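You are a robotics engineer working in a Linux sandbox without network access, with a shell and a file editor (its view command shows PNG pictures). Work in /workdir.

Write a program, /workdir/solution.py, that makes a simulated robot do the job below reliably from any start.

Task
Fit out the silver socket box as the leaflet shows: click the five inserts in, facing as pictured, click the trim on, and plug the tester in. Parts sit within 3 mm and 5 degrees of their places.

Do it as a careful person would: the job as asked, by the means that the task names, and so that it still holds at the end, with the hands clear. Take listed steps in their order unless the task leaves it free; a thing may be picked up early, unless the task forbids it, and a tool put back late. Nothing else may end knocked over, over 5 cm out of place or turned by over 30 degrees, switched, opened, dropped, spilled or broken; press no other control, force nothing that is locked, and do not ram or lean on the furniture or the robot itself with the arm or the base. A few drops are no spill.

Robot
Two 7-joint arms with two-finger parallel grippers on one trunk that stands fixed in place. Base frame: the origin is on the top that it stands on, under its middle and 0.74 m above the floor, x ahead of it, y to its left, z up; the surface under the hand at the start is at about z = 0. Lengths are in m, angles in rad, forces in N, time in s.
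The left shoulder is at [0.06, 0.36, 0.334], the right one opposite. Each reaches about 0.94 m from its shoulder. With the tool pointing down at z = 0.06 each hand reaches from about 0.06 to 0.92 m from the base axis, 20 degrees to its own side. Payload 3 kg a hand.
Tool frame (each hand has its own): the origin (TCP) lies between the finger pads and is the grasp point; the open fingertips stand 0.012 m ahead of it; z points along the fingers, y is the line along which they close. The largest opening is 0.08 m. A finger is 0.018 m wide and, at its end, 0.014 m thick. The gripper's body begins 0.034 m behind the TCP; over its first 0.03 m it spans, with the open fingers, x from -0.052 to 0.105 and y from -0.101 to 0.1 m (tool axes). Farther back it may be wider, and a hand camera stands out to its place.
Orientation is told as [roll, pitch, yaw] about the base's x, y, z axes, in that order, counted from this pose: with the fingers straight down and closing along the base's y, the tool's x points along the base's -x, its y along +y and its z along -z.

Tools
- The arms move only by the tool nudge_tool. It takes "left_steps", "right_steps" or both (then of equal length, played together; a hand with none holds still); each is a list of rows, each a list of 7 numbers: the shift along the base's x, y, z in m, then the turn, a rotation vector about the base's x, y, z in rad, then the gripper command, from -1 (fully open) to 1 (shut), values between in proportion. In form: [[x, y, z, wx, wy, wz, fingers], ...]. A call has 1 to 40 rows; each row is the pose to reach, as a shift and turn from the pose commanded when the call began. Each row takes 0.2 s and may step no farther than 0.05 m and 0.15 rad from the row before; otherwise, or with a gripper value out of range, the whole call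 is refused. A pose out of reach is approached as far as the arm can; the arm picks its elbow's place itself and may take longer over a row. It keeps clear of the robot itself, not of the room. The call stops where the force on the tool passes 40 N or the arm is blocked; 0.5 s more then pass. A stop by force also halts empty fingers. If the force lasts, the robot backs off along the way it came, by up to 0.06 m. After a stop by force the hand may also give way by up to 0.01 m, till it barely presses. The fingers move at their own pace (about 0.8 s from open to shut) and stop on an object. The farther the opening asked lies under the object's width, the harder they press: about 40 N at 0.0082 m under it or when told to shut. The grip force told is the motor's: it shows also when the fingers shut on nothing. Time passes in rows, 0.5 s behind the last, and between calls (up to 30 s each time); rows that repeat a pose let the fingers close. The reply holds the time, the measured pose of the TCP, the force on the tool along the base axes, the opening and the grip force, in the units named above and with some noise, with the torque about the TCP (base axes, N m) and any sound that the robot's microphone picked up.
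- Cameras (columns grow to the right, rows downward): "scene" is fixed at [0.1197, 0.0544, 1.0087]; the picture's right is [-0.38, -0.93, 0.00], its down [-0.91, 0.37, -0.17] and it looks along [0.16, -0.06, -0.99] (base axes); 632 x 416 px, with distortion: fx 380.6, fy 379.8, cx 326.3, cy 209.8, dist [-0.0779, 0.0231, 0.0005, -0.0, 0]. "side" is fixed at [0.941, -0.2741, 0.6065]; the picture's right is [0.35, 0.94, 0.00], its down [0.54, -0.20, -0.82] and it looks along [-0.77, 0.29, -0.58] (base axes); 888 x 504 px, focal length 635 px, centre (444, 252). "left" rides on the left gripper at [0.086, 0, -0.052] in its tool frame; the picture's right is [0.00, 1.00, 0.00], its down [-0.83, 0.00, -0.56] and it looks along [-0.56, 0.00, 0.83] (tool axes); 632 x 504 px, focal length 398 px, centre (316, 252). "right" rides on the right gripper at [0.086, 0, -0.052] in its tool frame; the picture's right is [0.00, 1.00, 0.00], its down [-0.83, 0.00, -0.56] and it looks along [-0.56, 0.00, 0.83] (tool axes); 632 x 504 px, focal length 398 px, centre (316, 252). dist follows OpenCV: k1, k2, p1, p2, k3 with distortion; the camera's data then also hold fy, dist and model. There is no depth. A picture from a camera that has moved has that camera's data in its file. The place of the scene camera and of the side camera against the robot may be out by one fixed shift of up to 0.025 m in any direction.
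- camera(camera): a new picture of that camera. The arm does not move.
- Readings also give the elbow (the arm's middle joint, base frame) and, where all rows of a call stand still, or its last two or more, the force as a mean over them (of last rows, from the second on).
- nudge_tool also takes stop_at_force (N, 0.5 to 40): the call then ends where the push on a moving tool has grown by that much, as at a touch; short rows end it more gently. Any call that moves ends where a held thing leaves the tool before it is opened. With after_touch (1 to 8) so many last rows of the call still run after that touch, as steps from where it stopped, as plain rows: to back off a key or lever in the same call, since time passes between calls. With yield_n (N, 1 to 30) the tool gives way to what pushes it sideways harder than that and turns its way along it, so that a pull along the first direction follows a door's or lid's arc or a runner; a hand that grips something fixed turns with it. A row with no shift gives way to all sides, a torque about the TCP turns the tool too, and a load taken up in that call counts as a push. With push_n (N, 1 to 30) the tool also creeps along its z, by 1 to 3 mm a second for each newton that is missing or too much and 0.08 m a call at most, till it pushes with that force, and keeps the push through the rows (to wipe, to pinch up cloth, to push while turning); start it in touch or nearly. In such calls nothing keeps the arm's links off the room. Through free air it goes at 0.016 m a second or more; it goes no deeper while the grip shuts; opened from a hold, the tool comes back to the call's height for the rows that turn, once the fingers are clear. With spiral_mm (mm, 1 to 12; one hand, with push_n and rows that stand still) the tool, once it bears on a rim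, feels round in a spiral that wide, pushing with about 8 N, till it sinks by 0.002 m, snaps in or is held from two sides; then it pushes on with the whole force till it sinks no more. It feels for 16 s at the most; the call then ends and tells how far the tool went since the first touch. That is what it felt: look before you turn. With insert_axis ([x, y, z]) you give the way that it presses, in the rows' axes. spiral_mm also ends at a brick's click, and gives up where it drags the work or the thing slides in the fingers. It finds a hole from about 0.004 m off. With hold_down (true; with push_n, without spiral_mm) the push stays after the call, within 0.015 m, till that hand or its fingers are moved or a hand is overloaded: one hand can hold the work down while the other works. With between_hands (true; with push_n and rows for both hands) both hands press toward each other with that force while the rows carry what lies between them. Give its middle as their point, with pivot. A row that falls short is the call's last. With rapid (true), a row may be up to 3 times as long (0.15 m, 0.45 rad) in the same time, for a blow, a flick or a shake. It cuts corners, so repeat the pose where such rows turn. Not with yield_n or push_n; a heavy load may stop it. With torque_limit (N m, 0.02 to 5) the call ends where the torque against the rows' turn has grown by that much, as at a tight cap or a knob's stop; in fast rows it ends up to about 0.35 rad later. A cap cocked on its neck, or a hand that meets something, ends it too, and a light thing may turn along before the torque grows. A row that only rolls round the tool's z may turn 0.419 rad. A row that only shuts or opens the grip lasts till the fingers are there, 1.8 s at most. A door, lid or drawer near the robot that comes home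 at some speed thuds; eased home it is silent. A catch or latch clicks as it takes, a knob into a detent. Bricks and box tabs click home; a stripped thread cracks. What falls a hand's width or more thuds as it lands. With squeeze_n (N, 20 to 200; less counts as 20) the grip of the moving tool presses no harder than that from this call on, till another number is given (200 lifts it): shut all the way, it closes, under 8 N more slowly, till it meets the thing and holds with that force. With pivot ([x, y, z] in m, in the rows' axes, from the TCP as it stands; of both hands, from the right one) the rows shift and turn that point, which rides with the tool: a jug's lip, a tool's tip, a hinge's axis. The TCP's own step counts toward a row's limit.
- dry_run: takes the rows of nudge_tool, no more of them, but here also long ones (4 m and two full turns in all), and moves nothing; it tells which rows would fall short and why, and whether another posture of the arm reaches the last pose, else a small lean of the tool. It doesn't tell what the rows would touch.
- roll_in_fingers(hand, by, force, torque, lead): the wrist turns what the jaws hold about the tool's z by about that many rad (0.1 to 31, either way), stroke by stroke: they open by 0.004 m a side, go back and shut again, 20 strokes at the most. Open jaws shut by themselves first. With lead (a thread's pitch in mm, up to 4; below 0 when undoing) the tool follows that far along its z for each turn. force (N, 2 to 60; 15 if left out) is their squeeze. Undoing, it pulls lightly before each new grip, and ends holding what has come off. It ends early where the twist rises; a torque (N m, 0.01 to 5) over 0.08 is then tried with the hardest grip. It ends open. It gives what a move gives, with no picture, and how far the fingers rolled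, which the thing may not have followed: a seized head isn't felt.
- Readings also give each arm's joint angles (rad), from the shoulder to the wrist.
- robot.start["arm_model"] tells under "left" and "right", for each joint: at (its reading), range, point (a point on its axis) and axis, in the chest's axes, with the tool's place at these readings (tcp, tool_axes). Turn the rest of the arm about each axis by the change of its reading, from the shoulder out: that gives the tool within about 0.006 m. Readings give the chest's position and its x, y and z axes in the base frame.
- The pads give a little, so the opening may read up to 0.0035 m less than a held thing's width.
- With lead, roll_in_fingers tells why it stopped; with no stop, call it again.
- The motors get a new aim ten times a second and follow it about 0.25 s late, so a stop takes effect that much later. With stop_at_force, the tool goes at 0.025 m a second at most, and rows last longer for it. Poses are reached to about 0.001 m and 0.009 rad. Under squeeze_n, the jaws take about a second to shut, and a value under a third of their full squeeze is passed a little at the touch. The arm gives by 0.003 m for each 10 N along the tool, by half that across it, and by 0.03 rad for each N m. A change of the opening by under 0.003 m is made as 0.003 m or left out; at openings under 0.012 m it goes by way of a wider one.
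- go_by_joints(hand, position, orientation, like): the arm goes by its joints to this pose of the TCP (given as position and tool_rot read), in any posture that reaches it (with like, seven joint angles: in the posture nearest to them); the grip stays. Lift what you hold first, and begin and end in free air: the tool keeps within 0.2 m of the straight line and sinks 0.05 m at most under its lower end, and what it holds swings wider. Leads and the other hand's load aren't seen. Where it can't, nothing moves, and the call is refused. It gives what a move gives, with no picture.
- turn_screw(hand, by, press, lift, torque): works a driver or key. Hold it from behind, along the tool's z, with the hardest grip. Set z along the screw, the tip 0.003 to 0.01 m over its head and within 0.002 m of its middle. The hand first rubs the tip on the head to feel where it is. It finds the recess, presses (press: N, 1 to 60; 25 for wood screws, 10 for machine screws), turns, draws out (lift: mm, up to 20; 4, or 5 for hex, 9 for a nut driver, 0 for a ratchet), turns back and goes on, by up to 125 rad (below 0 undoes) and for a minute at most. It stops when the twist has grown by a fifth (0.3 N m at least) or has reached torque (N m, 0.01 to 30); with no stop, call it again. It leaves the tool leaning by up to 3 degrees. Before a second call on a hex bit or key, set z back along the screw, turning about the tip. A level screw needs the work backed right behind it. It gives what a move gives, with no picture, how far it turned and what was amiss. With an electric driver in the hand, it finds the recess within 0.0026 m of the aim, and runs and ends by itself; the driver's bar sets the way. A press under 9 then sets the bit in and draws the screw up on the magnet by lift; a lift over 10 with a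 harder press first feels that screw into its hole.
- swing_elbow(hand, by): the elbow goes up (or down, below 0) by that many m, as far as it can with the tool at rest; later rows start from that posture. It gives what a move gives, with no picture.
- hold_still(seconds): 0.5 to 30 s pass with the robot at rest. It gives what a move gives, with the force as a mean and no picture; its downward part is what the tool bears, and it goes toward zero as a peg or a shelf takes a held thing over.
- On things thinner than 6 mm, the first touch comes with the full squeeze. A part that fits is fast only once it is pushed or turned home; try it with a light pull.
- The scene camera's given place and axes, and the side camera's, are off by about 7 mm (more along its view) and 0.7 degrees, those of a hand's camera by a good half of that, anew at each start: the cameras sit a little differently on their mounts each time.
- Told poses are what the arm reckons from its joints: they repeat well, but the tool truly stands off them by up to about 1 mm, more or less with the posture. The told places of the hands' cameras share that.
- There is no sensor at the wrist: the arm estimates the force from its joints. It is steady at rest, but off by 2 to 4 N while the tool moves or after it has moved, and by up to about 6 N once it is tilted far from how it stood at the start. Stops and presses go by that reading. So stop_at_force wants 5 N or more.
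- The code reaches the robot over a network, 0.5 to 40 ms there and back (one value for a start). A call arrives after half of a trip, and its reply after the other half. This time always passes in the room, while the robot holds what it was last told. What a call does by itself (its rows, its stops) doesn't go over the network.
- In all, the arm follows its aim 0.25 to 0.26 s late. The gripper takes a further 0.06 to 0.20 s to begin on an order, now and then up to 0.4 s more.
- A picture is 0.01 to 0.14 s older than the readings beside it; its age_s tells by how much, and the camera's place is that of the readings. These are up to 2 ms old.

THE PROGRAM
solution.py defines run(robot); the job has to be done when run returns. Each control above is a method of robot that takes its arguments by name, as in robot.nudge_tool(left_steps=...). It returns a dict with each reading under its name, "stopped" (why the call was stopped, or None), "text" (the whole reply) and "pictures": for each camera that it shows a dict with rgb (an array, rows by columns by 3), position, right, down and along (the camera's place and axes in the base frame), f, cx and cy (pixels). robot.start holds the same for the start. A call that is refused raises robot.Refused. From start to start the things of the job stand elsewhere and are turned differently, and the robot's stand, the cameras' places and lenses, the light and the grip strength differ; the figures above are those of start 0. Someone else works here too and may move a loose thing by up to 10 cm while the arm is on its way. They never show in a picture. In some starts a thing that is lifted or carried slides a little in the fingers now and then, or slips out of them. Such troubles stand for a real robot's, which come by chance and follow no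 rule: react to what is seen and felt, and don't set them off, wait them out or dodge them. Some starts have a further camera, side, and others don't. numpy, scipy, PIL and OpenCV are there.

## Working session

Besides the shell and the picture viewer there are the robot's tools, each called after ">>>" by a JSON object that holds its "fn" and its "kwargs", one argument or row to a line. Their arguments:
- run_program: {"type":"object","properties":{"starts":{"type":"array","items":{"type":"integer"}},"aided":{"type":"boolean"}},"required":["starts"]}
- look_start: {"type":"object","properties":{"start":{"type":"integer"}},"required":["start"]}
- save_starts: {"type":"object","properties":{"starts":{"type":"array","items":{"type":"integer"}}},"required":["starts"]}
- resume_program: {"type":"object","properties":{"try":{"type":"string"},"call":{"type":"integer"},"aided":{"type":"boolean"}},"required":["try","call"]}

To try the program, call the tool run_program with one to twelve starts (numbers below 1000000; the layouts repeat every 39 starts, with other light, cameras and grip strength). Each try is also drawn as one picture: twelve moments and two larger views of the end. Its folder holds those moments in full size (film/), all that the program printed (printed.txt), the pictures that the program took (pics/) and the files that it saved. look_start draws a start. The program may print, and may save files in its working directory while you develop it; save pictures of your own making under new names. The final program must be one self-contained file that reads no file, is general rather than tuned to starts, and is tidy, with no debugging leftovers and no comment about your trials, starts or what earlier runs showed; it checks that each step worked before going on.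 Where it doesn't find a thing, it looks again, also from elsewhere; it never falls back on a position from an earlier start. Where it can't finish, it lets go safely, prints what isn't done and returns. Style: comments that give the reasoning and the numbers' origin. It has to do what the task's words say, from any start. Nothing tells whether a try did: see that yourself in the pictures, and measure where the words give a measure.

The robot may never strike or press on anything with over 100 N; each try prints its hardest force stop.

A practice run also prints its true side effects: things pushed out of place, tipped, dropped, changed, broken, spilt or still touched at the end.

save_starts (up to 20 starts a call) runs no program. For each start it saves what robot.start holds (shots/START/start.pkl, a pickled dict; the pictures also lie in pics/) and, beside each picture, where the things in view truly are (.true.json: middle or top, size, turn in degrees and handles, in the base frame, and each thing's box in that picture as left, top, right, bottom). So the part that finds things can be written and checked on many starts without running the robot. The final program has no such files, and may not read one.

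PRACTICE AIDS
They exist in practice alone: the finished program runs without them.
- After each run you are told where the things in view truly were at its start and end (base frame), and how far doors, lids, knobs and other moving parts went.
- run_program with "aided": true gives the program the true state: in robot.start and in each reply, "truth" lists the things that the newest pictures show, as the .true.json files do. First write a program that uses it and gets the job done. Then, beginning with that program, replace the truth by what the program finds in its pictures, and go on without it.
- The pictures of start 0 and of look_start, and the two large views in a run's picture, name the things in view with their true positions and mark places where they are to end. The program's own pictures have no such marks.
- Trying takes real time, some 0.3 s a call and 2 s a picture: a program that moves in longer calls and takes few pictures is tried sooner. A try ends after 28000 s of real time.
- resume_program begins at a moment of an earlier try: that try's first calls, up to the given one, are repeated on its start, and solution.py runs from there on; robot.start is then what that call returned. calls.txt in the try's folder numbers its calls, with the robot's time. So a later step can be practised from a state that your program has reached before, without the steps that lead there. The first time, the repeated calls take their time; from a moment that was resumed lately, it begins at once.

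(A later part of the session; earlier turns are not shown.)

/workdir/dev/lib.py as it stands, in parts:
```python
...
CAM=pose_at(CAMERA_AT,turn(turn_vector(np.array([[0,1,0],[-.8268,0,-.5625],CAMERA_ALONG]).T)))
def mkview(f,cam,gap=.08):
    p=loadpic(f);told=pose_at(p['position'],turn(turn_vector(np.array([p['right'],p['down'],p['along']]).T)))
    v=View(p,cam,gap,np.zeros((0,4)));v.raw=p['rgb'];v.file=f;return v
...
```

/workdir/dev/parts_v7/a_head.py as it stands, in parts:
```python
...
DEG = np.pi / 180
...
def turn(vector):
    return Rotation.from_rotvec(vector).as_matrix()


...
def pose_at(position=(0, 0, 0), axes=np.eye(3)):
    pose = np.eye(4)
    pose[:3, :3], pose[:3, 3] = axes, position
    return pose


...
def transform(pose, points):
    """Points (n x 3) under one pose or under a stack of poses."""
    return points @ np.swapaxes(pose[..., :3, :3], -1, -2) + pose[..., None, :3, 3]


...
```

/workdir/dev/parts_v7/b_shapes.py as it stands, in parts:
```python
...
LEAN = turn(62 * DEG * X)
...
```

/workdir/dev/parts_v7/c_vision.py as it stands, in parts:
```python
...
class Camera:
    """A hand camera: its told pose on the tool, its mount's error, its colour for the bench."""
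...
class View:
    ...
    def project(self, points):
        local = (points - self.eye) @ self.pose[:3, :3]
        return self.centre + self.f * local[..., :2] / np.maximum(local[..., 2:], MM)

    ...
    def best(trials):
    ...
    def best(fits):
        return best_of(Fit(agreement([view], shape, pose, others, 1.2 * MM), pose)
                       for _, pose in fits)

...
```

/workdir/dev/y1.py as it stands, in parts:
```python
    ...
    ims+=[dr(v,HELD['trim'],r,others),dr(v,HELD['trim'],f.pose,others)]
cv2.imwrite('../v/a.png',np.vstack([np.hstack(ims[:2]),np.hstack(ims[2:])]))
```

>>> {"fn": "run_program", "kwargs": {
  "starts": [7800,7802,7804,7806,7808,7810,7812,7814,7801,7805,7809,7813]
}}

```text
start 7800: the program ran to its end; ended at 539 s after 258 calls; force stops 0; side effects: none; picture: runs/046_start7800/film.png
truly, at the start (base frame, m): red breaker insert middle [0.469, -0.241, 0.019], turned 168.0 degrees; white socket insert middle [0.182, -0.081, 0.019], turned -116.0 degrees; black socket insert middle [0.294, -0.332, 0.019], turned 103.0 degrees; blue charger insert middle [0.397, 0.262, 0.019], turned -123.0 degrees; green network insert middle [0.236, 0.214, 0.019], turned -163.0 degrees; black trim frame middle [0.399, -0.055, 0.016], turned -93.0 degrees; yellow socket tester middle [0.187, 0.076, 0.018], turned 76.0 degrees; socket box leaflet middle [0.631, 0.033, 0.133], turned -104.0 degrees; tester stand middle [0.245, -0.245, 0.013], turned -90.0 degrees; trim rest middle [0.399, -0.055, 0.006], turned -93.0 degrees
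truly, at the end (base frame, m): red breaker insert middle [0.3, 0.079, 0.031], turned -90.0 degrees; white socket insert middle [0.3, 0.027, 0.031], turned -90.0 degrees; black socket insert middle [0.3, -0.025, 0.031], turned 90.0 degrees; blue charger insert middle [0.3, -0.077, 0.031], turned -90.0 degrees; green network insert middle [0.3, -0.129, 0.031], turned -90.0 degrees; black trim frame middle [0.3, -0.025, 0.046], turned -90.0 degrees; yellow socket tester middle [0.3, 0.027, 0.059], turned -90.0 degrees
All parts are fitted.

start 7802: the program ran to its end; ended at 527 s after 256 calls; force stops 0; side effects: none; picture: runs/046_start7802/film.png
truly, at the start (base frame, m): red breaker insert middle [0.306, -0.323, 0.019], turned 23.0 degrees; white socket insert middle [0.408, 0.28, 0.019], turned 74.0 degrees; black socket insert middle [0.111, -0.002, 0.019], turned -132.0 degrees; blue charger insert middle [0.194, 0.009, 0.019], turned -4.0 degrees; green network insert middle [0.226, 0.243, 0.019], turned -17.0 degrees; black trim frame middle [0.379, -0.007, 0.016], turned -89.0 degrees; yellow socket tester middle [0.322, -0.198, 0.018], turned -122.0 degrees; socket box leaflet middle [0.601, -0.079, 0.133], turned -95.0 degrees; trim rest middle [0.379, -0.007, 0.006], turned -89.0 degrees
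truly, at the end (base frame, m): red breaker insert middle [0.25, 0.129, 0.031], turned -90.0 degrees; white socket insert middle [0.25, 0.077, 0.031], turned 90.0 degrees; black socket insert middle [0.25, 0.025, 0.031], turned -90.0 degrees; blue charger insert middle [0.25, -0.027, 0.031], turned -90.0 degrees; green network insert middle [0.25, -0.079, 0.031], turned -90.0 degrees; black trim frame middle [0.25, 0.025, 0.046], turned -90.0 degrees; yellow socket tester middle [0.25, 0.077, 0.059], turned -90.0 degrees
All parts are fitted.

start 7804: the program ran to its end; ended at 558 s after 263 calls; force stops 0; side effects: none; picture: runs/046_start7804/film.png
truly, at the start (base frame, m): red breaker insert middle [0.135, 0.1, 0.019], turned -150.0 degrees; white socket insert middle [0.143, 0.195, 0.019], turned 170.0 degrees; black socket insert middle [0.256, -0.27, 0.019], turned -165.0 degrees; blue charger insert middle [0.419, 0.32, 0.019], turned 44.0 degrees; green network insert middle [0.217, 0.052, 0.019], turned -154.0 degrees; black trim frame middle [0.425, 0.025, 0.016], turned -81.0 degrees; yellow socket tester middle [0.156, -0.139, 0.018], turned -24.0 degrees; socket box leaflet middle [0.595, 0.21, 0.133], turned -90.0 degrees; trim rest middle [0.425, 0.025, 0.006], turned -81.0 degrees
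truly, at the end (base frame, m): red breaker insert middle [0.3, 0.229, 0.031], turned -90.0 degrees; white socket insert middle [0.3, 0.177, 0.031], turned 90.0 degrees; black socket insert middle [0.3, 0.125, 0.031], turned 90.0 degrees; blue charger insert middle [0.3, 0.073, 0.031], turned -90.0 degrees; green network insert middle [0.3, 0.021, 0.031], turned -90.0 degrees; black trim frame middle [0.3, 0.125, 0.046], turned -90.0 degrees; yellow socket tester middle [0.3, 0.177, 0.059], turned -90.0 degrees; socket box leaflet middle [0.595, 0.21, 0.133], turned -90.0 degrees
All parts are fitted.

start 7806: the program ran to its end; ended at 597 s after 294 calls; force stops 0; side effects: none; picture: runs/046_start7806/film.png
truly, at the start (base frame, m): red breaker insert middle [0.255, -0.256, 0.019], turned -156.0 degrees; white socket insert middle [0.221, 0.242, 0.019], turned 159.0 degrees; black socket insert middle [0.102, -0.009, 0.019], turned -176.0 degrees; blue charger insert middle [0.116, 0.085, 0.019], turned 111.0 degrees; green network insert middle [0.432, 0.338, 0.019], turned 85.0 degrees; black trim frame middle [0.434, -0.04, 0.016], turned -92.0 degrees; yellow socket tester middle [0.138, -0.176, 0.018], turned -103.0 degrees; socket box leaflet middle [0.606, -0.004, 0.133], turned -96.0 degrees; trim rest middle [0.434, -0.04, 0.006], turned -92.0 degrees
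truly, at the end (base frame, m): red breaker insert middle [0.3, 0.079, 0.031], turned -90.0 degrees; white socket insert middle [0.3, 0.027, 0.031], turned 90.0 degrees; black socket insert middle [0.3, -0.025, 0.031], turned -90.0 degrees; blue charger insert middle [0.3, -0.077, 0.031], turned -90.0 degrees; green network insert middle [0.3, -0.129, 0.031], turned -90.0 degrees; black trim frame middle [0.3, -0.025, 0.046], turned -90.0 degrees; yellow socket tester middle [0.3, 0.027, 0.059], turned -90.0 degrees
white insert: it cannot be made out between the fingers
black insert: it left the fingers
All parts are fitted.

start 7808: the program ran to its end; ended at 616 s after 303 calls; force stops 0; side effects: none; picture: runs/046_start7808/film.png
truly, at the start (base frame, m): red breaker insert middle [0.193, 0.011, 0.019], turned -163.0 degrees; white socket insert middle [0.196, -0.145, 0.019], turned -1.0 degrees; black socket insert middle [0.393, -0.175, 0.019], turned 87.0 degrees; blue charger insert middle [0.262, 0.259, 0.019], turned -112.0 degrees; green network insert middle [0.083, 0.218, 0.019], turned 70.0 degrees; black trim frame middle [0.396, 0.068, 0.016], turned -85.0 degrees; yellow socket tester middle [0.09, -0.108, 0.018], turned 39.0 degrees; socket box leaflet middle [0.639, -0.001, 0.133], turned -98.0 degrees; keypad lock leaflet middle [0.95, -0.225, 0.133], turned 90.0 degrees; trim rest middle [0.396, 0.068, 0.006], turned -85.0 degrees
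truly, at the end (base frame, m): red breaker insert middle [0.3, 0.079, 0.031], turned -90.0 degrees; white socket insert middle [0.3, 0.027, 0.031], turned -90.0 degrees; black socket insert middle [0.3, -0.025, 0.031], turned 90.0 degrees; blue charger insert middle [0.3, -0.077, 0.031], turned -90.0 degrees; green network insert middle [0.3, -0.129, 0.031], turned -90.0 degrees; black trim frame middle [0.3, -0.025, 0.046], turned -90.0 degrees; yellow socket tester middle [0.3, 0.027, 0.059], turned -90.0 degrees
red insert: it left the fingers
black insert: it left the fingers
blue insert: it left the fingers
All parts are fitted.

start 7810: the program ran to its end; ended at 623 s after 303 calls; force stops 0; side effects: none; picture: runs/046_start7810/film.png
truly, at the start (base frame, m): red breaker insert middle [0.419, -0.475, 0.019], turned 47.0 degrees; white socket insert middle [0.161, 0.052, 0.019], turned 106.0 degrees; black socket insert middle [0.177, -0.199, 0.019], turned -68.0 degrees; blue charger insert middle [0.461, 0.201, 0.019], turned 131.0 degrees; green network insert middle [0.207, 0.241, 0.019], turned 15.0 degrees; black trim frame middle [0.422, -0.014, 0.016], turned -104.0 degrees; yellow socket tester middle [0.356, -0.352, 0.018], turned -161.0 degrees; socket box leaflet middle [0.64, -0.178, 0.133], turned -95.0 degrees; trim rest middle [0.422, -0.014, 0.006], turned -104.0 degrees; tester stand middle [0.245, -0.345, 0.013], turned -90.0 degrees
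truly, at the end (base frame, m): red breaker insert middle [0.3, -0.021, 0.031], turned -90.0 degrees; white socket insert middle [0.3, -0.073, 0.031], turned 90.0 degrees; black socket insert middle [0.3, -0.125, 0.031], turned -90.0 degrees; blue charger insert middle [0.3, -0.177, 0.031], turned -90.0 degrees; green network insert middle [0.3, -0.229, 0.031], turned -90.0 degrees; black trim frame middle [0.3, -0.125, 0.046], turned -90.0 degrees; yellow socket tester middle [0.3, -0.073, 0.059], turned -90.0 degrees; tester stand middle [0.245, -0.345, 0.013], turned -90.0 degrees
red insert: it left the fingers
green insert: it left the fingers
All parts are fitted.

start 7812: the program ran to its end; ended at 601 s after 285 calls; force stops 0; side effects: none; picture: runs/046_start7812/film.png
truly, at the start (base frame, m): red breaker insert middle [0.102, -0.191, 0.019], turned -33.0 degrees; white socket insert middle [0.243, 0.059, 0.019], turned 99.0 degrees; black socket insert middle [0.351, -0.188, 0.019], turned -73.0 degrees; blue charger insert middle [0.067, 0.189, 0.019], turned 79.0 degrees; green network insert middle [0.303, 0.313, 0.019], turned 168.0 degrees; black trim frame middle [0.406, 0.132, 0.016], turned -95.0 degrees; yellow socket tester middle [0.167, 0.194, 0.018], turned -74.0 degrees; socket box leaflet middle [0.579, 0.161, 0.133], turned -95.0 degrees; keypad lock leaflet middle [0.95, -0.125, 0.133], turned 90.0 degrees; trim rest middle [0.406, 0.132, 0.006], turned -95.0 degrees
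truly, at the end (base frame, m): red breaker insert middle [0.3, 0.179, 0.031], turned -90.0 degrees; white socket insert middle [0.3, 0.127, 0.031], turned 90.0 degrees; black socket insert middle [0.3, 0.075, 0.031], turned -90.0 degrees; blue charger insert middle [0.3, 0.023, 0.031], turned -90.0 degrees; green network insert middle [0.3, -0.029, 0.031], turned -90.0 degrees; black trim frame middle [0.3, 0.075, 0.046], turned -90.0 degrees; yellow socket tester middle [0.3, 0.127, 0.059], turned -90.0 degrees
white insert: things do not lie as they did
All parts are fitted.

start 7814: the program ran to its end; ended at 614 s after 298 calls; force stops 0; side effects: none; picture: runs/046_start7814/film.png
truly, at the start (base frame, m): red breaker insert middle [0.175, -0.064, 0.019], turned -123.0 degrees; white socket insert middle [0.398, 0.194, 0.019], turned 50.0 degrees; black socket insert middle [0.152, -0.201, 0.019], turned 31.0 degrees; blue charger insert middle [0.159, 0.237, 0.019], turned 94.0 degrees; green network insert middle [0.285, 0.188, 0.019], turned -103.0 degrees; black trim frame middle [0.376, -0.048, 0.016], turned -90.0 degrees; yellow socket tester middle [0.153, 0.054, 0.018], turned 73.0 degrees; socket box leaflet middle [0.624, -0.127, 0.133], turned -80.0 degrees; trim rest middle [0.376, -0.048, 0.006], turned -90.0 degrees; keypad lock leaflet middle [0.95, -0.225, 0.133], turned 90.0 degrees
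truly, at the end (base frame, m): red breaker insert middle [0.3, 0.079, 0.031], turned -90.0 degrees; white socket insert middle [0.3, 0.027, 0.031], turned 90.0 degrees; black socket insert middle [0.3, -0.025, 0.031], turned 90.0 degrees; blue charger insert middle [0.3, -0.077, 0.031], turned -90.0 degrees; green network insert middle [0.3, -0.129, 0.031], turned -90.0 degrees; black trim frame middle [0.3, -0.025, 0.046], turned -90.0 degrees; yellow socket tester middle [0.3, 0.027, 0.059], turned -90.0 degrees
green insert: it left the fingers
trim: it left the fingers
All parts are fitted.

start 7801: the program ran to its end; ended at 532 s after 269 calls; force stops 0; side effects: none; picture: runs/046_start7801/film.png
truly, at the start (base frame, m): red breaker insert middle [0.217, 0.018, 0.019], turned -131.0 degrees; white socket insert middle [0.494, 0.037, 0.019], turned 27.0 degrees; black socket insert middle [0.131, -0.037, 0.019], turned 167.0 degrees; blue charger insert middle [0.397, 0.332, 0.019], turned 81.0 degrees; green network insert middle [0.216, 0.254, 0.019], turned -141.0 degrees; black trim frame middle [0.398, 0.101, 0.016], turned -98.0 degrees; yellow socket tester middle [0.421, -0.231, 0.018], turned 12.0 degrees; socket box leaflet middle [0.654, 0.149, 0.133], turned -89.0 degrees; trim rest middle [0.398, 0.101, 0.006], turned -98.0 degrees; tester stand middle [0.245, -0.145, 0.013], turned -90.0 degrees
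truly, at the end (base frame, m): red breaker insert middle [0.3, 0.179, 0.031], turned -90.0 degrees; white socket insert middle [0.3, 0.127, 0.031], turned 90.0 degrees; black socket insert middle [0.3, 0.075, 0.031], turned 90.0 degrees; blue charger insert middle [0.3, 0.023, 0.031], turned -90.0 degrees; green network insert middle [0.3, -0.029, 0.031], turned -90.0 degrees; black trim frame middle [0.3, 0.075, 0.046], turned -90.0 degrees; yellow socket tester middle [0.3, 0.127, 0.059], turned -90.0 degrees
All parts are fitted.

start 7805: the program ran to its end; ended at 590 s after 293 calls; force stops 0; side effects: none; picture: runs/046_start7805/film.png
truly, at the start (base frame, m): red breaker insert middle [0.237, -0.129, 0.019], turned 43.0 degrees; white socket insert middle [0.191, 0.378, 0.019], turned -178.0 degrees; black socket insert middle [0.458, 0.078, 0.019], turned 6.0 degrees; blue charger insert middle [0.361, 0.341, 0.019], turned 105.0 degrees; green network insert middle [0.294, 0.419, 0.019], turned 98.0 degrees; black trim frame middle [0.35, 0.087, 0.016], turned -97.0 degrees; yellow socket tester middle [0.101, 0.011, 0.018], turned -46.0 degrees; socket box leaflet middle [0.614, 0.274, 0.133], turned -88.0 degrees; trim rest middle [0.35, 0.087, 0.006], turned -97.0 degrees; keypad lock leaflet middle [0.9, -0.025, 0.133], turned 90.0 degrees
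truly, at the end (base frame, m): red breaker insert middle [0.25, 0.279, 0.031], turned -90.0 degrees; white socket insert middle [0.25, 0.227, 0.031], turned 90.0 degrees; black socket insert middle [0.25, 0.175, 0.031], turned 90.0 degrees; blue charger insert middle [0.25, 0.123, 0.031], turned -90.0 degrees; green network insert middle [0.25, 0.071, 0.031], turned -90.0 degrees; black trim frame middle [0.25, 0.175, 0.046], turned -90.0 degrees; yellow socket tester middle [0.25, 0.227, 0.059], turned -90.0 degrees; socket box leaflet middle [0.614, 0.274, 0.133], turned -88.0 degrees
red insert: no way to carry it
tester: things do not lie as they did
All parts are fitted.

start 7809: the program ran to its end; ended at 585 s after 291 calls; force stops 0; side effects: none; picture: runs/046_start7809/film.png
truly, at the start (base frame, m): red breaker insert middle [0.217, -0.275, 0.019], turned -102.0 degrees; white socket insert middle [0.206, -0.002, 0.019], turned -125.0 degrees; black socket insert middle [0.196, -0.117, 0.019], turned -116.0 degrees; blue charger insert middle [0.432, 0.249, 0.019], turned -95.0 degrees; green network insert middle [0.216, 0.275, 0.019], turned -29.0 degrees; black trim frame middle [0.409, 0.053, 0.016], turned -92.0 degrees; yellow socket tester middle [0.041, -0.181, 0.018], turned -113.0 degrees; socket box leaflet middle [0.583, -0.07, 0.133], turned -96.0 degrees; trim rest middle [0.409, 0.053, 0.006], turned -92.0 degrees; tester stand middle [0.245, -0.195, 0.013], turned -90.0 degrees
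truly, at the end (base frame, m): red breaker insert middle [0.3, 0.129, 0.031], turned -90.0 degrees; white socket insert middle [0.3, 0.077, 0.031], turned -90.0 degrees; black socket insert middle [0.3, 0.025, 0.031], turned -90.0 degrees; blue charger insert middle [0.3, -0.027, 0.031], turned -90.0 degrees; green network insert middle [0.3, -0.079, 0.031], turned -90.0 degrees; black trim frame middle [0.3, 0.025, 0.046], turned -90.0 degrees; yellow socket tester middle [0.3, 0.077, 0.059], turned -90.0 degrees
red insert: no way to carry it
All parts are fitted.

start 7813: the program ran to its end; ended at 651 s after 315 calls; force stops 0; side effects: none; picture: runs/046_start7813/film.png
truly, at the start (base frame, m): red breaker insert middle [0.135, 0.016, 0.019], turned 114.0 degrees; white socket insert middle [0.194, 0.293, 0.019], turned -161.0 degrees; black socket insert middle [0.274, -0.128, 0.019], turned -82.0 degrees; blue charger insert middle [0.235, 0.393, 0.019], turned -152.0 degrees; green network insert middle [0.193, 0.204, 0.019], turned -176.0 degrees; black trim frame middle [0.341, 0.19, 0.016], turned -89.0 degrees; yellow socket tester middle [0.328, -0.039, 0.018], turned 147.0 degrees; socket box leaflet middle [0.633, 0.13, 0.133], turned -90.0 degrees; keypad lock leaflet middle [0.9, -0.075, 0.133], turned 90.0 degrees; trim rest middle [0.341, 0.19, 0.006], turned -89.0 degrees
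truly, at the end (base frame, m): red breaker insert middle [0.25, 0.229, 0.031], turned -90.0 degrees; white socket insert middle [0.25, 0.177, 0.031], turned -90.0 degrees; black socket insert middle [0.25, 0.125, 0.031], turned -90.0 degrees; blue charger insert middle [0.25, 0.073, 0.031], turned -90.0 degrees; green network insert middle [0.25, 0.021, 0.031], turned -90.0 degrees; black trim frame middle [0.25, 0.125, 0.046], turned -90.0 degrees; yellow socket tester middle [0.25, 0.177, 0.059], turned -90.0 degrees
black insert: no way to carry it
blue insert: no way to carry it
trim: it left the fingers
All parts are fitted.
```

>>> {"fn": "run_program", "kwargs": {
  "starts": [28,29,30,31,32,33,34,35,36,37,38]
}}

```text
start 28: the program ran to its end; ended at 575 s after 277 calls; force stops 0; side effects: none; picture: runs/047_start28/film.png
truly, at the start (base frame, m): red breaker insert middle [0.256, -0.288, 0.019], turned 58.0 degrees; white socket insert middle [0.486, 0.276, 0.019], turned 175.0 degrees; black socket insert middle [0.201, -0.062, 0.019], turned -132.0 degrees; blue charger insert middle [0.123, 0.106, 0.019], turned 154.0 degrees; green network insert middle [0.301, 0.35, 0.019], turned 175.0 degrees; black trim frame middle [0.388, 0.009, 0.016], turned -88.0 degrees; yellow socket tester middle [0.223, 0.04, 0.018], turned 94.0 degrees; socket box leaflet middle [0.63, -0.011, 0.133], turned -99.0 degrees; trim rest middle [0.388, 0.009, 0.006], turned -88.0 degrees; tester stand middle [0.245, -0.145, 0.013], turned -90.0 degrees; keypad lock leaflet middle [0.95, -0.125, 0.133], turned 90.0 degrees
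truly, at the end (base frame, m): red breaker insert middle [0.3, 0.179, 0.031], turned -90.0 degrees; white socket insert middle [0.3, 0.127, 0.031], turned -90.0 degrees; black socket insert middle [0.3, 0.075, 0.031], turned -90.0 degrees; blue charger insert middle [0.3, 0.023, 0.031], turned -90.0 degrees; green network insert middle [0.3, -0.029, 0.031], turned -90.0 degrees; black trim frame middle [0.3, 0.075, 0.046], turned -90.0 degrees; yellow socket tester middle [0.3, 0.127, 0.059], turned -90.0 degrees
All parts are fitted.

start 29: the program ran to its end; ended at 495 s after 243 calls; force stops 0; side effects: none; picture: runs/047_start29/film.png
truly, at the start (base frame, m): red breaker insert middle [0.22, 0.021, 0.019], turned -156.0 degrees; white socket insert middle [0.18, 0.118, 0.019], turned 73.0 degrees; black socket insert middle [0.405, -0.182, 0.019], turned 29.0 degrees; blue charger insert middle [0.241, 0.308, 0.019], turned 33.0 degrees; green network insert middle [0.419, 0.285, 0.019], turned -174.0 degrees; black trim frame middle [0.434, 0.103, 0.016], turned -95.0 degrees; yellow socket tester middle [0.178, -0.234, 0.018], turned 176.0 degrees; socket box leaflet middle [0.637, -0.044, 0.133], turned -95.0 degrees; trim rest middle [0.434, 0.103, 0.006], turned -95.0 degrees; tester stand middle [0.245, -0.145, 0.013], turned -90.0 degrees
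truly, at the end (base frame, m): red breaker insert middle [0.3, 0.179, 0.031], turned -90.0 degrees; white socket insert middle [0.3, 0.127, 0.031], turned 90.0 degrees; black socket insert middle [0.3, 0.075, 0.031], turned 90.0 degrees; blue charger insert middle [0.3, 0.023, 0.031], turned -90.0 degrees; green network insert middle [0.3, -0.029, 0.031], turned -90.0 degrees; black trim frame middle [0.3, 0.075, 0.046], turned -90.0 degrees; yellow socket tester middle [0.3, 0.127, 0.059], turned -90.0 degrees
All parts are fitted.

start 30: the program ran to its end; ended at 509 s after 261 calls; force stops 0; side effects: none; picture: runs/047_start30/film.png
truly, at the start (base frame, m): red breaker insert middle [0.343, -0.131, 0.019], turned 105.0 degrees; white socket insert middle [0.228, 0.294, 0.019], turned 100.0 degrees; black socket insert middle [0.384, -0.219, 0.019], turned -178.0 degrees; blue charger insert middle [0.24, 0.491, 0.019], turned -72.0 degrees; green network insert middle [0.451, 0.25, 0.019], turned -133.0 degrees; black trim frame middle [0.451, 0.064, 0.016], turned -79.0 degrees; yellow socket tester middle [0.206, 0.208, 0.018], turned 136.0 degrees; socket box leaflet middle [0.647, -0.031, 0.133], turned -82.0 degrees; trim rest middle [0.451, 0.064, 0.006], turned -79.0 degrees; keypad lock leaflet middle [0.95, -0.125, 0.133], turned 90.0 degrees
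truly, at the end (base frame, m): red breaker insert middle [0.3, 0.179, 0.031], turned -90.0 degrees; white socket insert middle [0.3, 0.127, 0.031], turned 90.0 degrees; black socket insert middle [0.3, 0.075, 0.031], turned 90.0 degrees; blue charger insert middle [0.3, 0.023, 0.031], turned -90.0 degrees; green network insert middle [0.3, -0.029, 0.031], turned -90.0 degrees; black trim frame middle [0.3, 0.075, 0.046], turned -90.0 degrees; yellow socket tester middle [0.3, 0.127, 0.059], turned 90.0 degrees
black insert: things do not lie as they did
All parts are fitted.

start 31: the program ran to its end; ended at 511 s after 257 calls; force stops 0; side effects: none; picture: runs/047_start31/film.png
truly, at the start (base frame, m): red breaker insert middle [0.332, -0.166, 0.019], turned -148.0 degrees; white socket insert middle [0.381, 0.301, 0.019], turned -174.0 degrees; black socket insert middle [0.216, 0.088, 0.019], turned -176.0 degrees; blue charger insert middle [0.112, 0.125, 0.019], turned -109.0 degrees; green network insert middle [0.45, 0.275, 0.019], turned 13.0 degrees; black trim frame middle [0.407, 0.093, 0.016], turned -90.0 degrees; yellow socket tester middle [0.319, -0.252, 0.018], turned 114.0 degrees; socket box leaflet middle [0.612, 0.187, 0.133], turned -97.0 degrees; trim rest middle [0.407, 0.093, 0.006], turned -90.0 degrees; keypad lock leaflet middle [0.95, -0.125, 0.133], turned 90.0 degrees
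truly, at the end (base frame, m): red breaker insert middle [0.3, 0.179, 0.031], turned -90.0 degrees; white socket insert middle [0.3, 0.127, 0.031], turned -90.0 degrees; black socket insert middle [0.3, 0.075, 0.031], turned -90.0 degrees; blue charger insert middle [0.3, 0.023, 0.031], turned -90.0 degrees; green network insert middle [0.3, -0.029, 0.031], turned -90.0 degrees; black trim frame middle [0.3, 0.075, 0.046], turned -90.0 degrees; yellow socket tester middle [0.3, 0.127, 0.059], turned -90.0 degrees
All parts are fitted.

start 32: the program ran to its end; ended at 600 s after 289 calls; force stops 0; side effects: none; picture: runs/047_start32/film.png
truly, at the start (base frame, m): red breaker insert middle [0.162, -0.043, 0.019], turned 170.0 degrees; white socket insert middle [0.449, 0.279, 0.019], turned 51.0 degrees; black socket insert middle [0.524, -0.206, 0.019], turned -48.0 degrees; blue charger insert middle [0.246, 0.334, 0.019], turned -126.0 degrees; green network insert middle [0.208, 0.121, 0.019], turned 73.0 degrees; black trim frame middle [0.419, 0.053, 0.016], turned -71.0 degrees; yellow socket tester middle [0.086, 0.052, 0.018], turned 152.0 degrees; socket box leaflet middle [0.65, 0.097, 0.133], turned -81.0 degrees; trim rest middle [0.419, 0.053, 0.006], turned -71.0 degrees; keypad lock leaflet middle [0.95, -0.175, 0.133], turned 90.0 degrees
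truly, at the end (base frame, m): red breaker insert middle [0.3, 0.129, 0.031], turned -90.0 degrees; white socket insert middle [0.3, 0.077, 0.031], turned 90.0 degrees; black socket insert middle [0.3, 0.025, 0.031], turned -90.0 degrees; blue charger insert middle [0.3, -0.027, 0.031], turned -90.0 degrees; green network insert middle [0.3, -0.079, 0.031], turned -90.0 degrees; black trim frame middle [0.3, 0.025, 0.046], turned -90.0 degrees; yellow socket tester middle [0.3, 0.077, 0.059], turned -90.0 degrees
red insert: it left the fingers
All parts are fitted.

start 33: the program ran to its end; ended at 609 s after 300 calls; force stops 0; side effects: none; picture: runs/047_start33/film.png
truly, at the start (base frame, m): red breaker insert middle [0.389, -0.158, 0.019], turned -2.0 degrees; white socket insert middle [0.253, 0.377, 0.019], turned -72.0 degrees; black socket insert middle [0.157, -0.06, 0.019], turned -65.0 degrees; blue charger insert middle [0.388, 0.385, 0.019], turned 70.0 degrees; green network insert middle [0.31, 0.462, 0.019], turned 164.0 degrees; black trim frame middle [0.428, 0.113, 0.016], turned -66.0 degrees; yellow socket tester middle [0.191, -0.18, 0.018], turned 39.0 degrees; socket box leaflet middle [0.642, 0.016, 0.133], turned -95.0 degrees; trim rest middle [0.428, 0.113, 0.006], turned -66.0 degrees; tester stand middle [0.245, -0.145, 0.013], turned -90.0 degrees; keypad lock leaflet middle [0.95, -0.125, 0.133], turned 90.0 degrees
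truly, at the end (base frame, m): red breaker insert middle [0.3, 0.179, 0.031], turned -90.0 degrees; white socket insert middle [0.3, 0.127, 0.031], turned -90.0 degrees; black socket insert middle [0.3, 0.075, 0.031], turned -90.0 degrees; blue charger insert middle [0.3, 0.023, 0.031], turned -90.0 degrees; green network insert middle [0.3, -0.029, 0.031], turned -90.0 degrees; black trim frame middle [0.3, 0.075, 0.046], turned -90.0 degrees; yellow socket tester middle [0.3, 0.127, 0.059], turned -90.0 degrees
black insert: it cannot be made out between the fingers
blue insert: it left the fingers
All parts are fitted.

start 34: the program ran to its end; ended at 572 s after 278 calls; force stops 0; side effects: none; picture: runs/047_start34/film.png
truly, at the start (base frame, m): red breaker insert middle [0.22, -0.494, 0.019], turned -47.0 degrees; white socket insert middle [0.35, 0.141, 0.019], turned -86.0 degrees; black socket insert middle [0.142, -0.132, 0.019], turned -2.0 degrees; blue charger insert middle [0.172, -0.03, 0.019], turned 45.0 degrees; green network insert middle [0.212, 0.128, 0.019], turned -49.0 degrees; black trim frame middle [0.434, -0.124, 0.016], turned -92.0 degrees; yellow socket tester middle [0.408, -0.312, 0.018], turned 166.0 degrees; socket box leaflet middle [0.598, -0.025, 0.133], turned -89.0 degrees; trim rest middle [0.434, -0.124, 0.006], turned -92.0 degrees; tester stand middle [0.357, -0.313, 0.013], turned -102.0 degrees
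truly, at the end (base frame, m): red breaker insert middle [0.3, -0.021, 0.031], turned -90.0 degrees; white socket insert middle [0.3, -0.073, 0.031], turned -90.0 degrees; black socket insert middle [0.3, -0.125, 0.031], turned -90.0 degrees; blue charger insert middle [0.3, -0.177, 0.031], turned -90.0 degrees; green network insert middle [0.3, -0.229, 0.031], turned -90.0 degrees; black trim frame middle [0.3, -0.125, 0.046], turned -90.0 degrees; yellow socket tester middle [0.3, -0.073, 0.059], turned -90.0 degrees; tester stand middle [0.357, -0.313, 0.013], turned -102.0 degrees
All parts are fitted.

start 35: the program ran to its end; ended at 542 s after 266 calls; force stops 0; side effects: none; picture: runs/047_start35/film.png
truly, at the start (base frame, m): red breaker insert middle [0.122, 0.023, 0.019], turned -91.0 degrees; white socket insert middle [0.114, 0.099, 0.019], turned 90.0 degrees; black socket insert middle [0.217, -0.266, 0.019], turned 55.0 degrees; blue charger insert middle [0.312, 0.382, 0.019], turned -161.0 degrees; green network insert middle [0.458, 0.107, 0.019], turned 39.0 degrees; black trim frame middle [0.362, 0.129, 0.016], turned -91.0 degrees; yellow socket tester middle [0.343, -0.058, 0.018], turned 109.0 degrees; socket box leaflet middle [0.631, 0.095, 0.133], turned -90.0 degrees; trim rest middle [0.362, 0.129, 0.006], turned -91.0 degrees; keypad lock leaflet middle [0.9, -0.125, 0.133], turned 90.0 degrees
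truly, at the end (base frame, m): red breaker insert middle [0.25, 0.179, 0.031], turned -90.0 degrees; white socket insert middle [0.25, 0.127, 0.031], turned 90.0 degrees; black socket insert middle [0.25, 0.075, 0.031], turned -90.0 degrees; blue charger insert middle [0.25, 0.023, 0.031], turned -90.0 degrees; green network insert middle [0.25, -0.029, 0.031], turned -90.0 degrees; black trim frame middle [0.25, 0.075, 0.046], turned -90.0 degrees; yellow socket tester middle [0.25, 0.127, 0.059], turned -90.0 degrees
white insert: it left the fingers
All parts are fitted.

start 36: the program ran to its end; ended at 558 s after 278 calls; force stops 0; side effects: none; picture: runs/047_start36/film.png
truly, at the start (base frame, m): red breaker insert middle [0.132, 0.001, 0.019], turned -69.0 degrees; white socket insert middle [0.219, 0.096, 0.019], turned -129.0 degrees; black socket insert middle [0.432, -0.11, 0.019], turned 151.0 degrees; blue charger insert middle [0.346, 0.427, 0.019], turned -157.0 degrees; green network insert middle [0.207, 0.18, 0.019], turned -57.0 degrees; black trim frame middle [0.41, 0.177, 0.016], turned -93.0 degrees; yellow socket tester middle [0.168, -0.127, 0.018], turned -154.0 degrees; socket box leaflet middle [0.61, 0.273, 0.133], turned -100.0 degrees; trim rest middle [0.41, 0.177, 0.006], turned -93.0 degrees; tester stand middle [0.245, -0.045, 0.013], turned -90.0 degrees
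truly, at the end (base frame, m): red breaker insert middle [0.3, 0.279, 0.031], turned -90.0 degrees; white socket insert middle [0.3, 0.227, 0.031], turned -90.0 degrees; black socket insert middle [0.3, 0.175, 0.031], turned -90.0 degrees; blue charger insert middle [0.3, 0.123, 0.031], turned -90.0 degrees; green network insert middle [0.3, 0.071, 0.031], turned -90.0 degrees; black trim frame middle [0.3, 0.175, 0.046], turned -90.0 degrees; yellow socket tester middle [0.3, 0.227, 0.059], turned -90.0 degrees; socket box leaflet middle [0.61, 0.273, 0.133], turned -100.0 degrees
black insert: things do not lie as they did
blue insert: it cannot be made out between the fingers
All parts are fitted.

start 37: the program ran to its end; ended at 556 s after 274 calls; force stops 0; side effects: none; picture: runs/047_start37/film.png
truly, at the start (base frame, m): red breaker insert middle [0.368, -0.274, 0.019], turned -132.0 degrees; white socket insert middle [0.348, 0.49, 0.019], turned 153.0 degrees; black socket insert middle [0.163, 0.011, 0.019], turned 83.0 degrees; blue charger insert middle [0.244, 0.393, 0.019], turned -165.0 degrees; green network insert middle [0.415, 0.31, 0.019], turned 29.0 degrees; black trim frame middle [0.429, 0.0, 0.016], turned -113.0 degrees; yellow socket tester middle [0.121, 0.186, 0.018], turned -29.0 degrees; socket box leaflet middle [0.642, 0.102, 0.133], turned -91.0 degrees; trim rest middle [0.429, 0.0, 0.006], turned -113.0 degrees; tester stand middle [0.245, -0.145, 0.013], turned -90.0 degrees
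truly, at the end (base frame, m): red breaker insert middle [0.3, 0.179, 0.031], turned -90.0 degrees; white socket insert middle [0.3, 0.127, 0.031], turned 90.0 degrees; black socket insert middle [0.3, 0.075, 0.031], turned 90.0 degrees; blue charger insert middle [0.3, 0.023, 0.031], turned -90.0 degrees; green network insert middle [0.3, -0.029, 0.031], turned -90.0 degrees; black trim frame middle [0.3, 0.075, 0.046], turned -90.0 degrees; yellow socket tester middle [0.3, 0.127, 0.059], turned -90.0 degrees
All parts are fitted.

start 38: the program ran to its end; ended at 512 s after 254 calls; force stops 0; side effects: none; picture: runs/047_start38/film.png
truly, at the start (base frame, m): red breaker insert middle [0.303, -0.355, 0.019], turned 178.0 degrees; white socket insert middle [0.221, 0.085, 0.019], turned -80.0 degrees; black socket insert middle [0.555, -0.249, 0.019], turned -17.0 degrees; blue charger insert middle [0.228, 0.318, 0.019], turned -111.0 degrees; green network insert middle [0.156, 0.191, 0.019], turned 80.0 degrees; black trim frame middle [0.462, -0.009, 0.016], turned -78.0 degrees; yellow socket tester middle [0.168, -0.021, 0.018], turned 19.0 degrees; socket box leaflet middle [0.648, 0.075, 0.133], turned -87.0 degrees; tester stand middle [0.245, -0.245, 0.013], turned -90.0 degrees; trim rest middle [0.462, -0.009, 0.006], turned -78.0 degrees
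truly, at the end (base frame, m): red breaker insert middle [0.3, 0.079, 0.031], turned -90.0 degrees; white socket insert middle [0.3, 0.027, 0.031], turned -90.0 degrees; black socket insert middle [0.3, -0.025, 0.031], turned -90.0 degrees; blue charger insert middle [0.3, -0.077, 0.031], turned -90.0 degrees; green network insert middle [0.3, -0.129, 0.031], turned -90.0 degrees; black trim frame middle [0.3, -0.025, 0.046], turned -90.0 degrees; yellow socket tester middle [0.3, 0.027, 0.059], turned -90.0 degrees
black insert: things do not lie as they did
All parts are fitted.
```

```bash
cd /workdir; ls runs/047_start28 runs/047_start28/film; ls runs/047_start28/pics | head -24; cd dev && cat > y3.py <<'E'
from lib import *
L={28:(.63,-.011,-99),29:(.637,-.044,-95),30:(.647,-.031,-82),31:(.612,.187,-97),32:(.65,.097,-81),33:(.642,.016,-95),34:(.598,-.025,-89),35:(.631,.095,-90),36:(.61,.273,-100),37:(.642,.102,-91),38:(.648,.075,-87)}
ims=[]
for s,(x,y,a) in L.items():
    R=turn(a*DEG*Z);foot=pose_at(np.array([x,y,0])-R[:,1]*.095,R)
    u,w=np.meshgrid(np.linspace(-.215,.215,640),np.linspace(.30,0,446))
    P=transform(foot,np.c_[u.ravel(),w.ravel(),0*u.ravel()]@LEAN.T);best=None
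    for f in sorted(glob.glob(f'/workdir/runs/047_start{s}/pics/*t.png')):
        v=mkview(f,Camera(CAM));px=v.project(P[::97]);ins=((px>0)&(px<v.size)).all(1).mean()
        sc=ins**6/np.linalg.norm(v.eye-P.mean(0))
        if best is None or sc>best[0]: best=sc,v
    v=best[1];im=cv2.remap(v.raw[:,:,::-1].copy(),v.project(P).reshape(446,640,2).astype(np.float32),None,cv2.INTER_CUBIC)
    cv2.putText(im,str(s),(5,30),0,1,(0,0,255),2);ims.append(im)
ims.append(ims[0]*0)
cv2.imwrite('../v/a.png',np.vstack([np.hstack(ims[k:k+3]) for k in range(0,12,3)]))
E
python y3.py
```

```text
runs/047_start28:
calls.txt
film
film.png
pics
printed.txt
solution.py

runs/047_start28/film:
00_0s.png
01_28s.png
02_90s.png
03_115s.png
04_146s.png
05_179s.png
06_227s.png
07_272s.png
08_341s.png
09_404s.png
10_505s.png
11_575s.png
000_left.json
000_left.png
000_right.json
000_right.png
000_scene.json
000_scene.png
000_side.json
000_side.png
007_left.json
007_left.png
009_left.json
009_left.png
013_right.json
013_right.png
015_right.json
015_right.png
018_right.json
018_right.png
020_right.json
020_right.png
022_right.json
022_right.png
025_right.json
025_right.png
```

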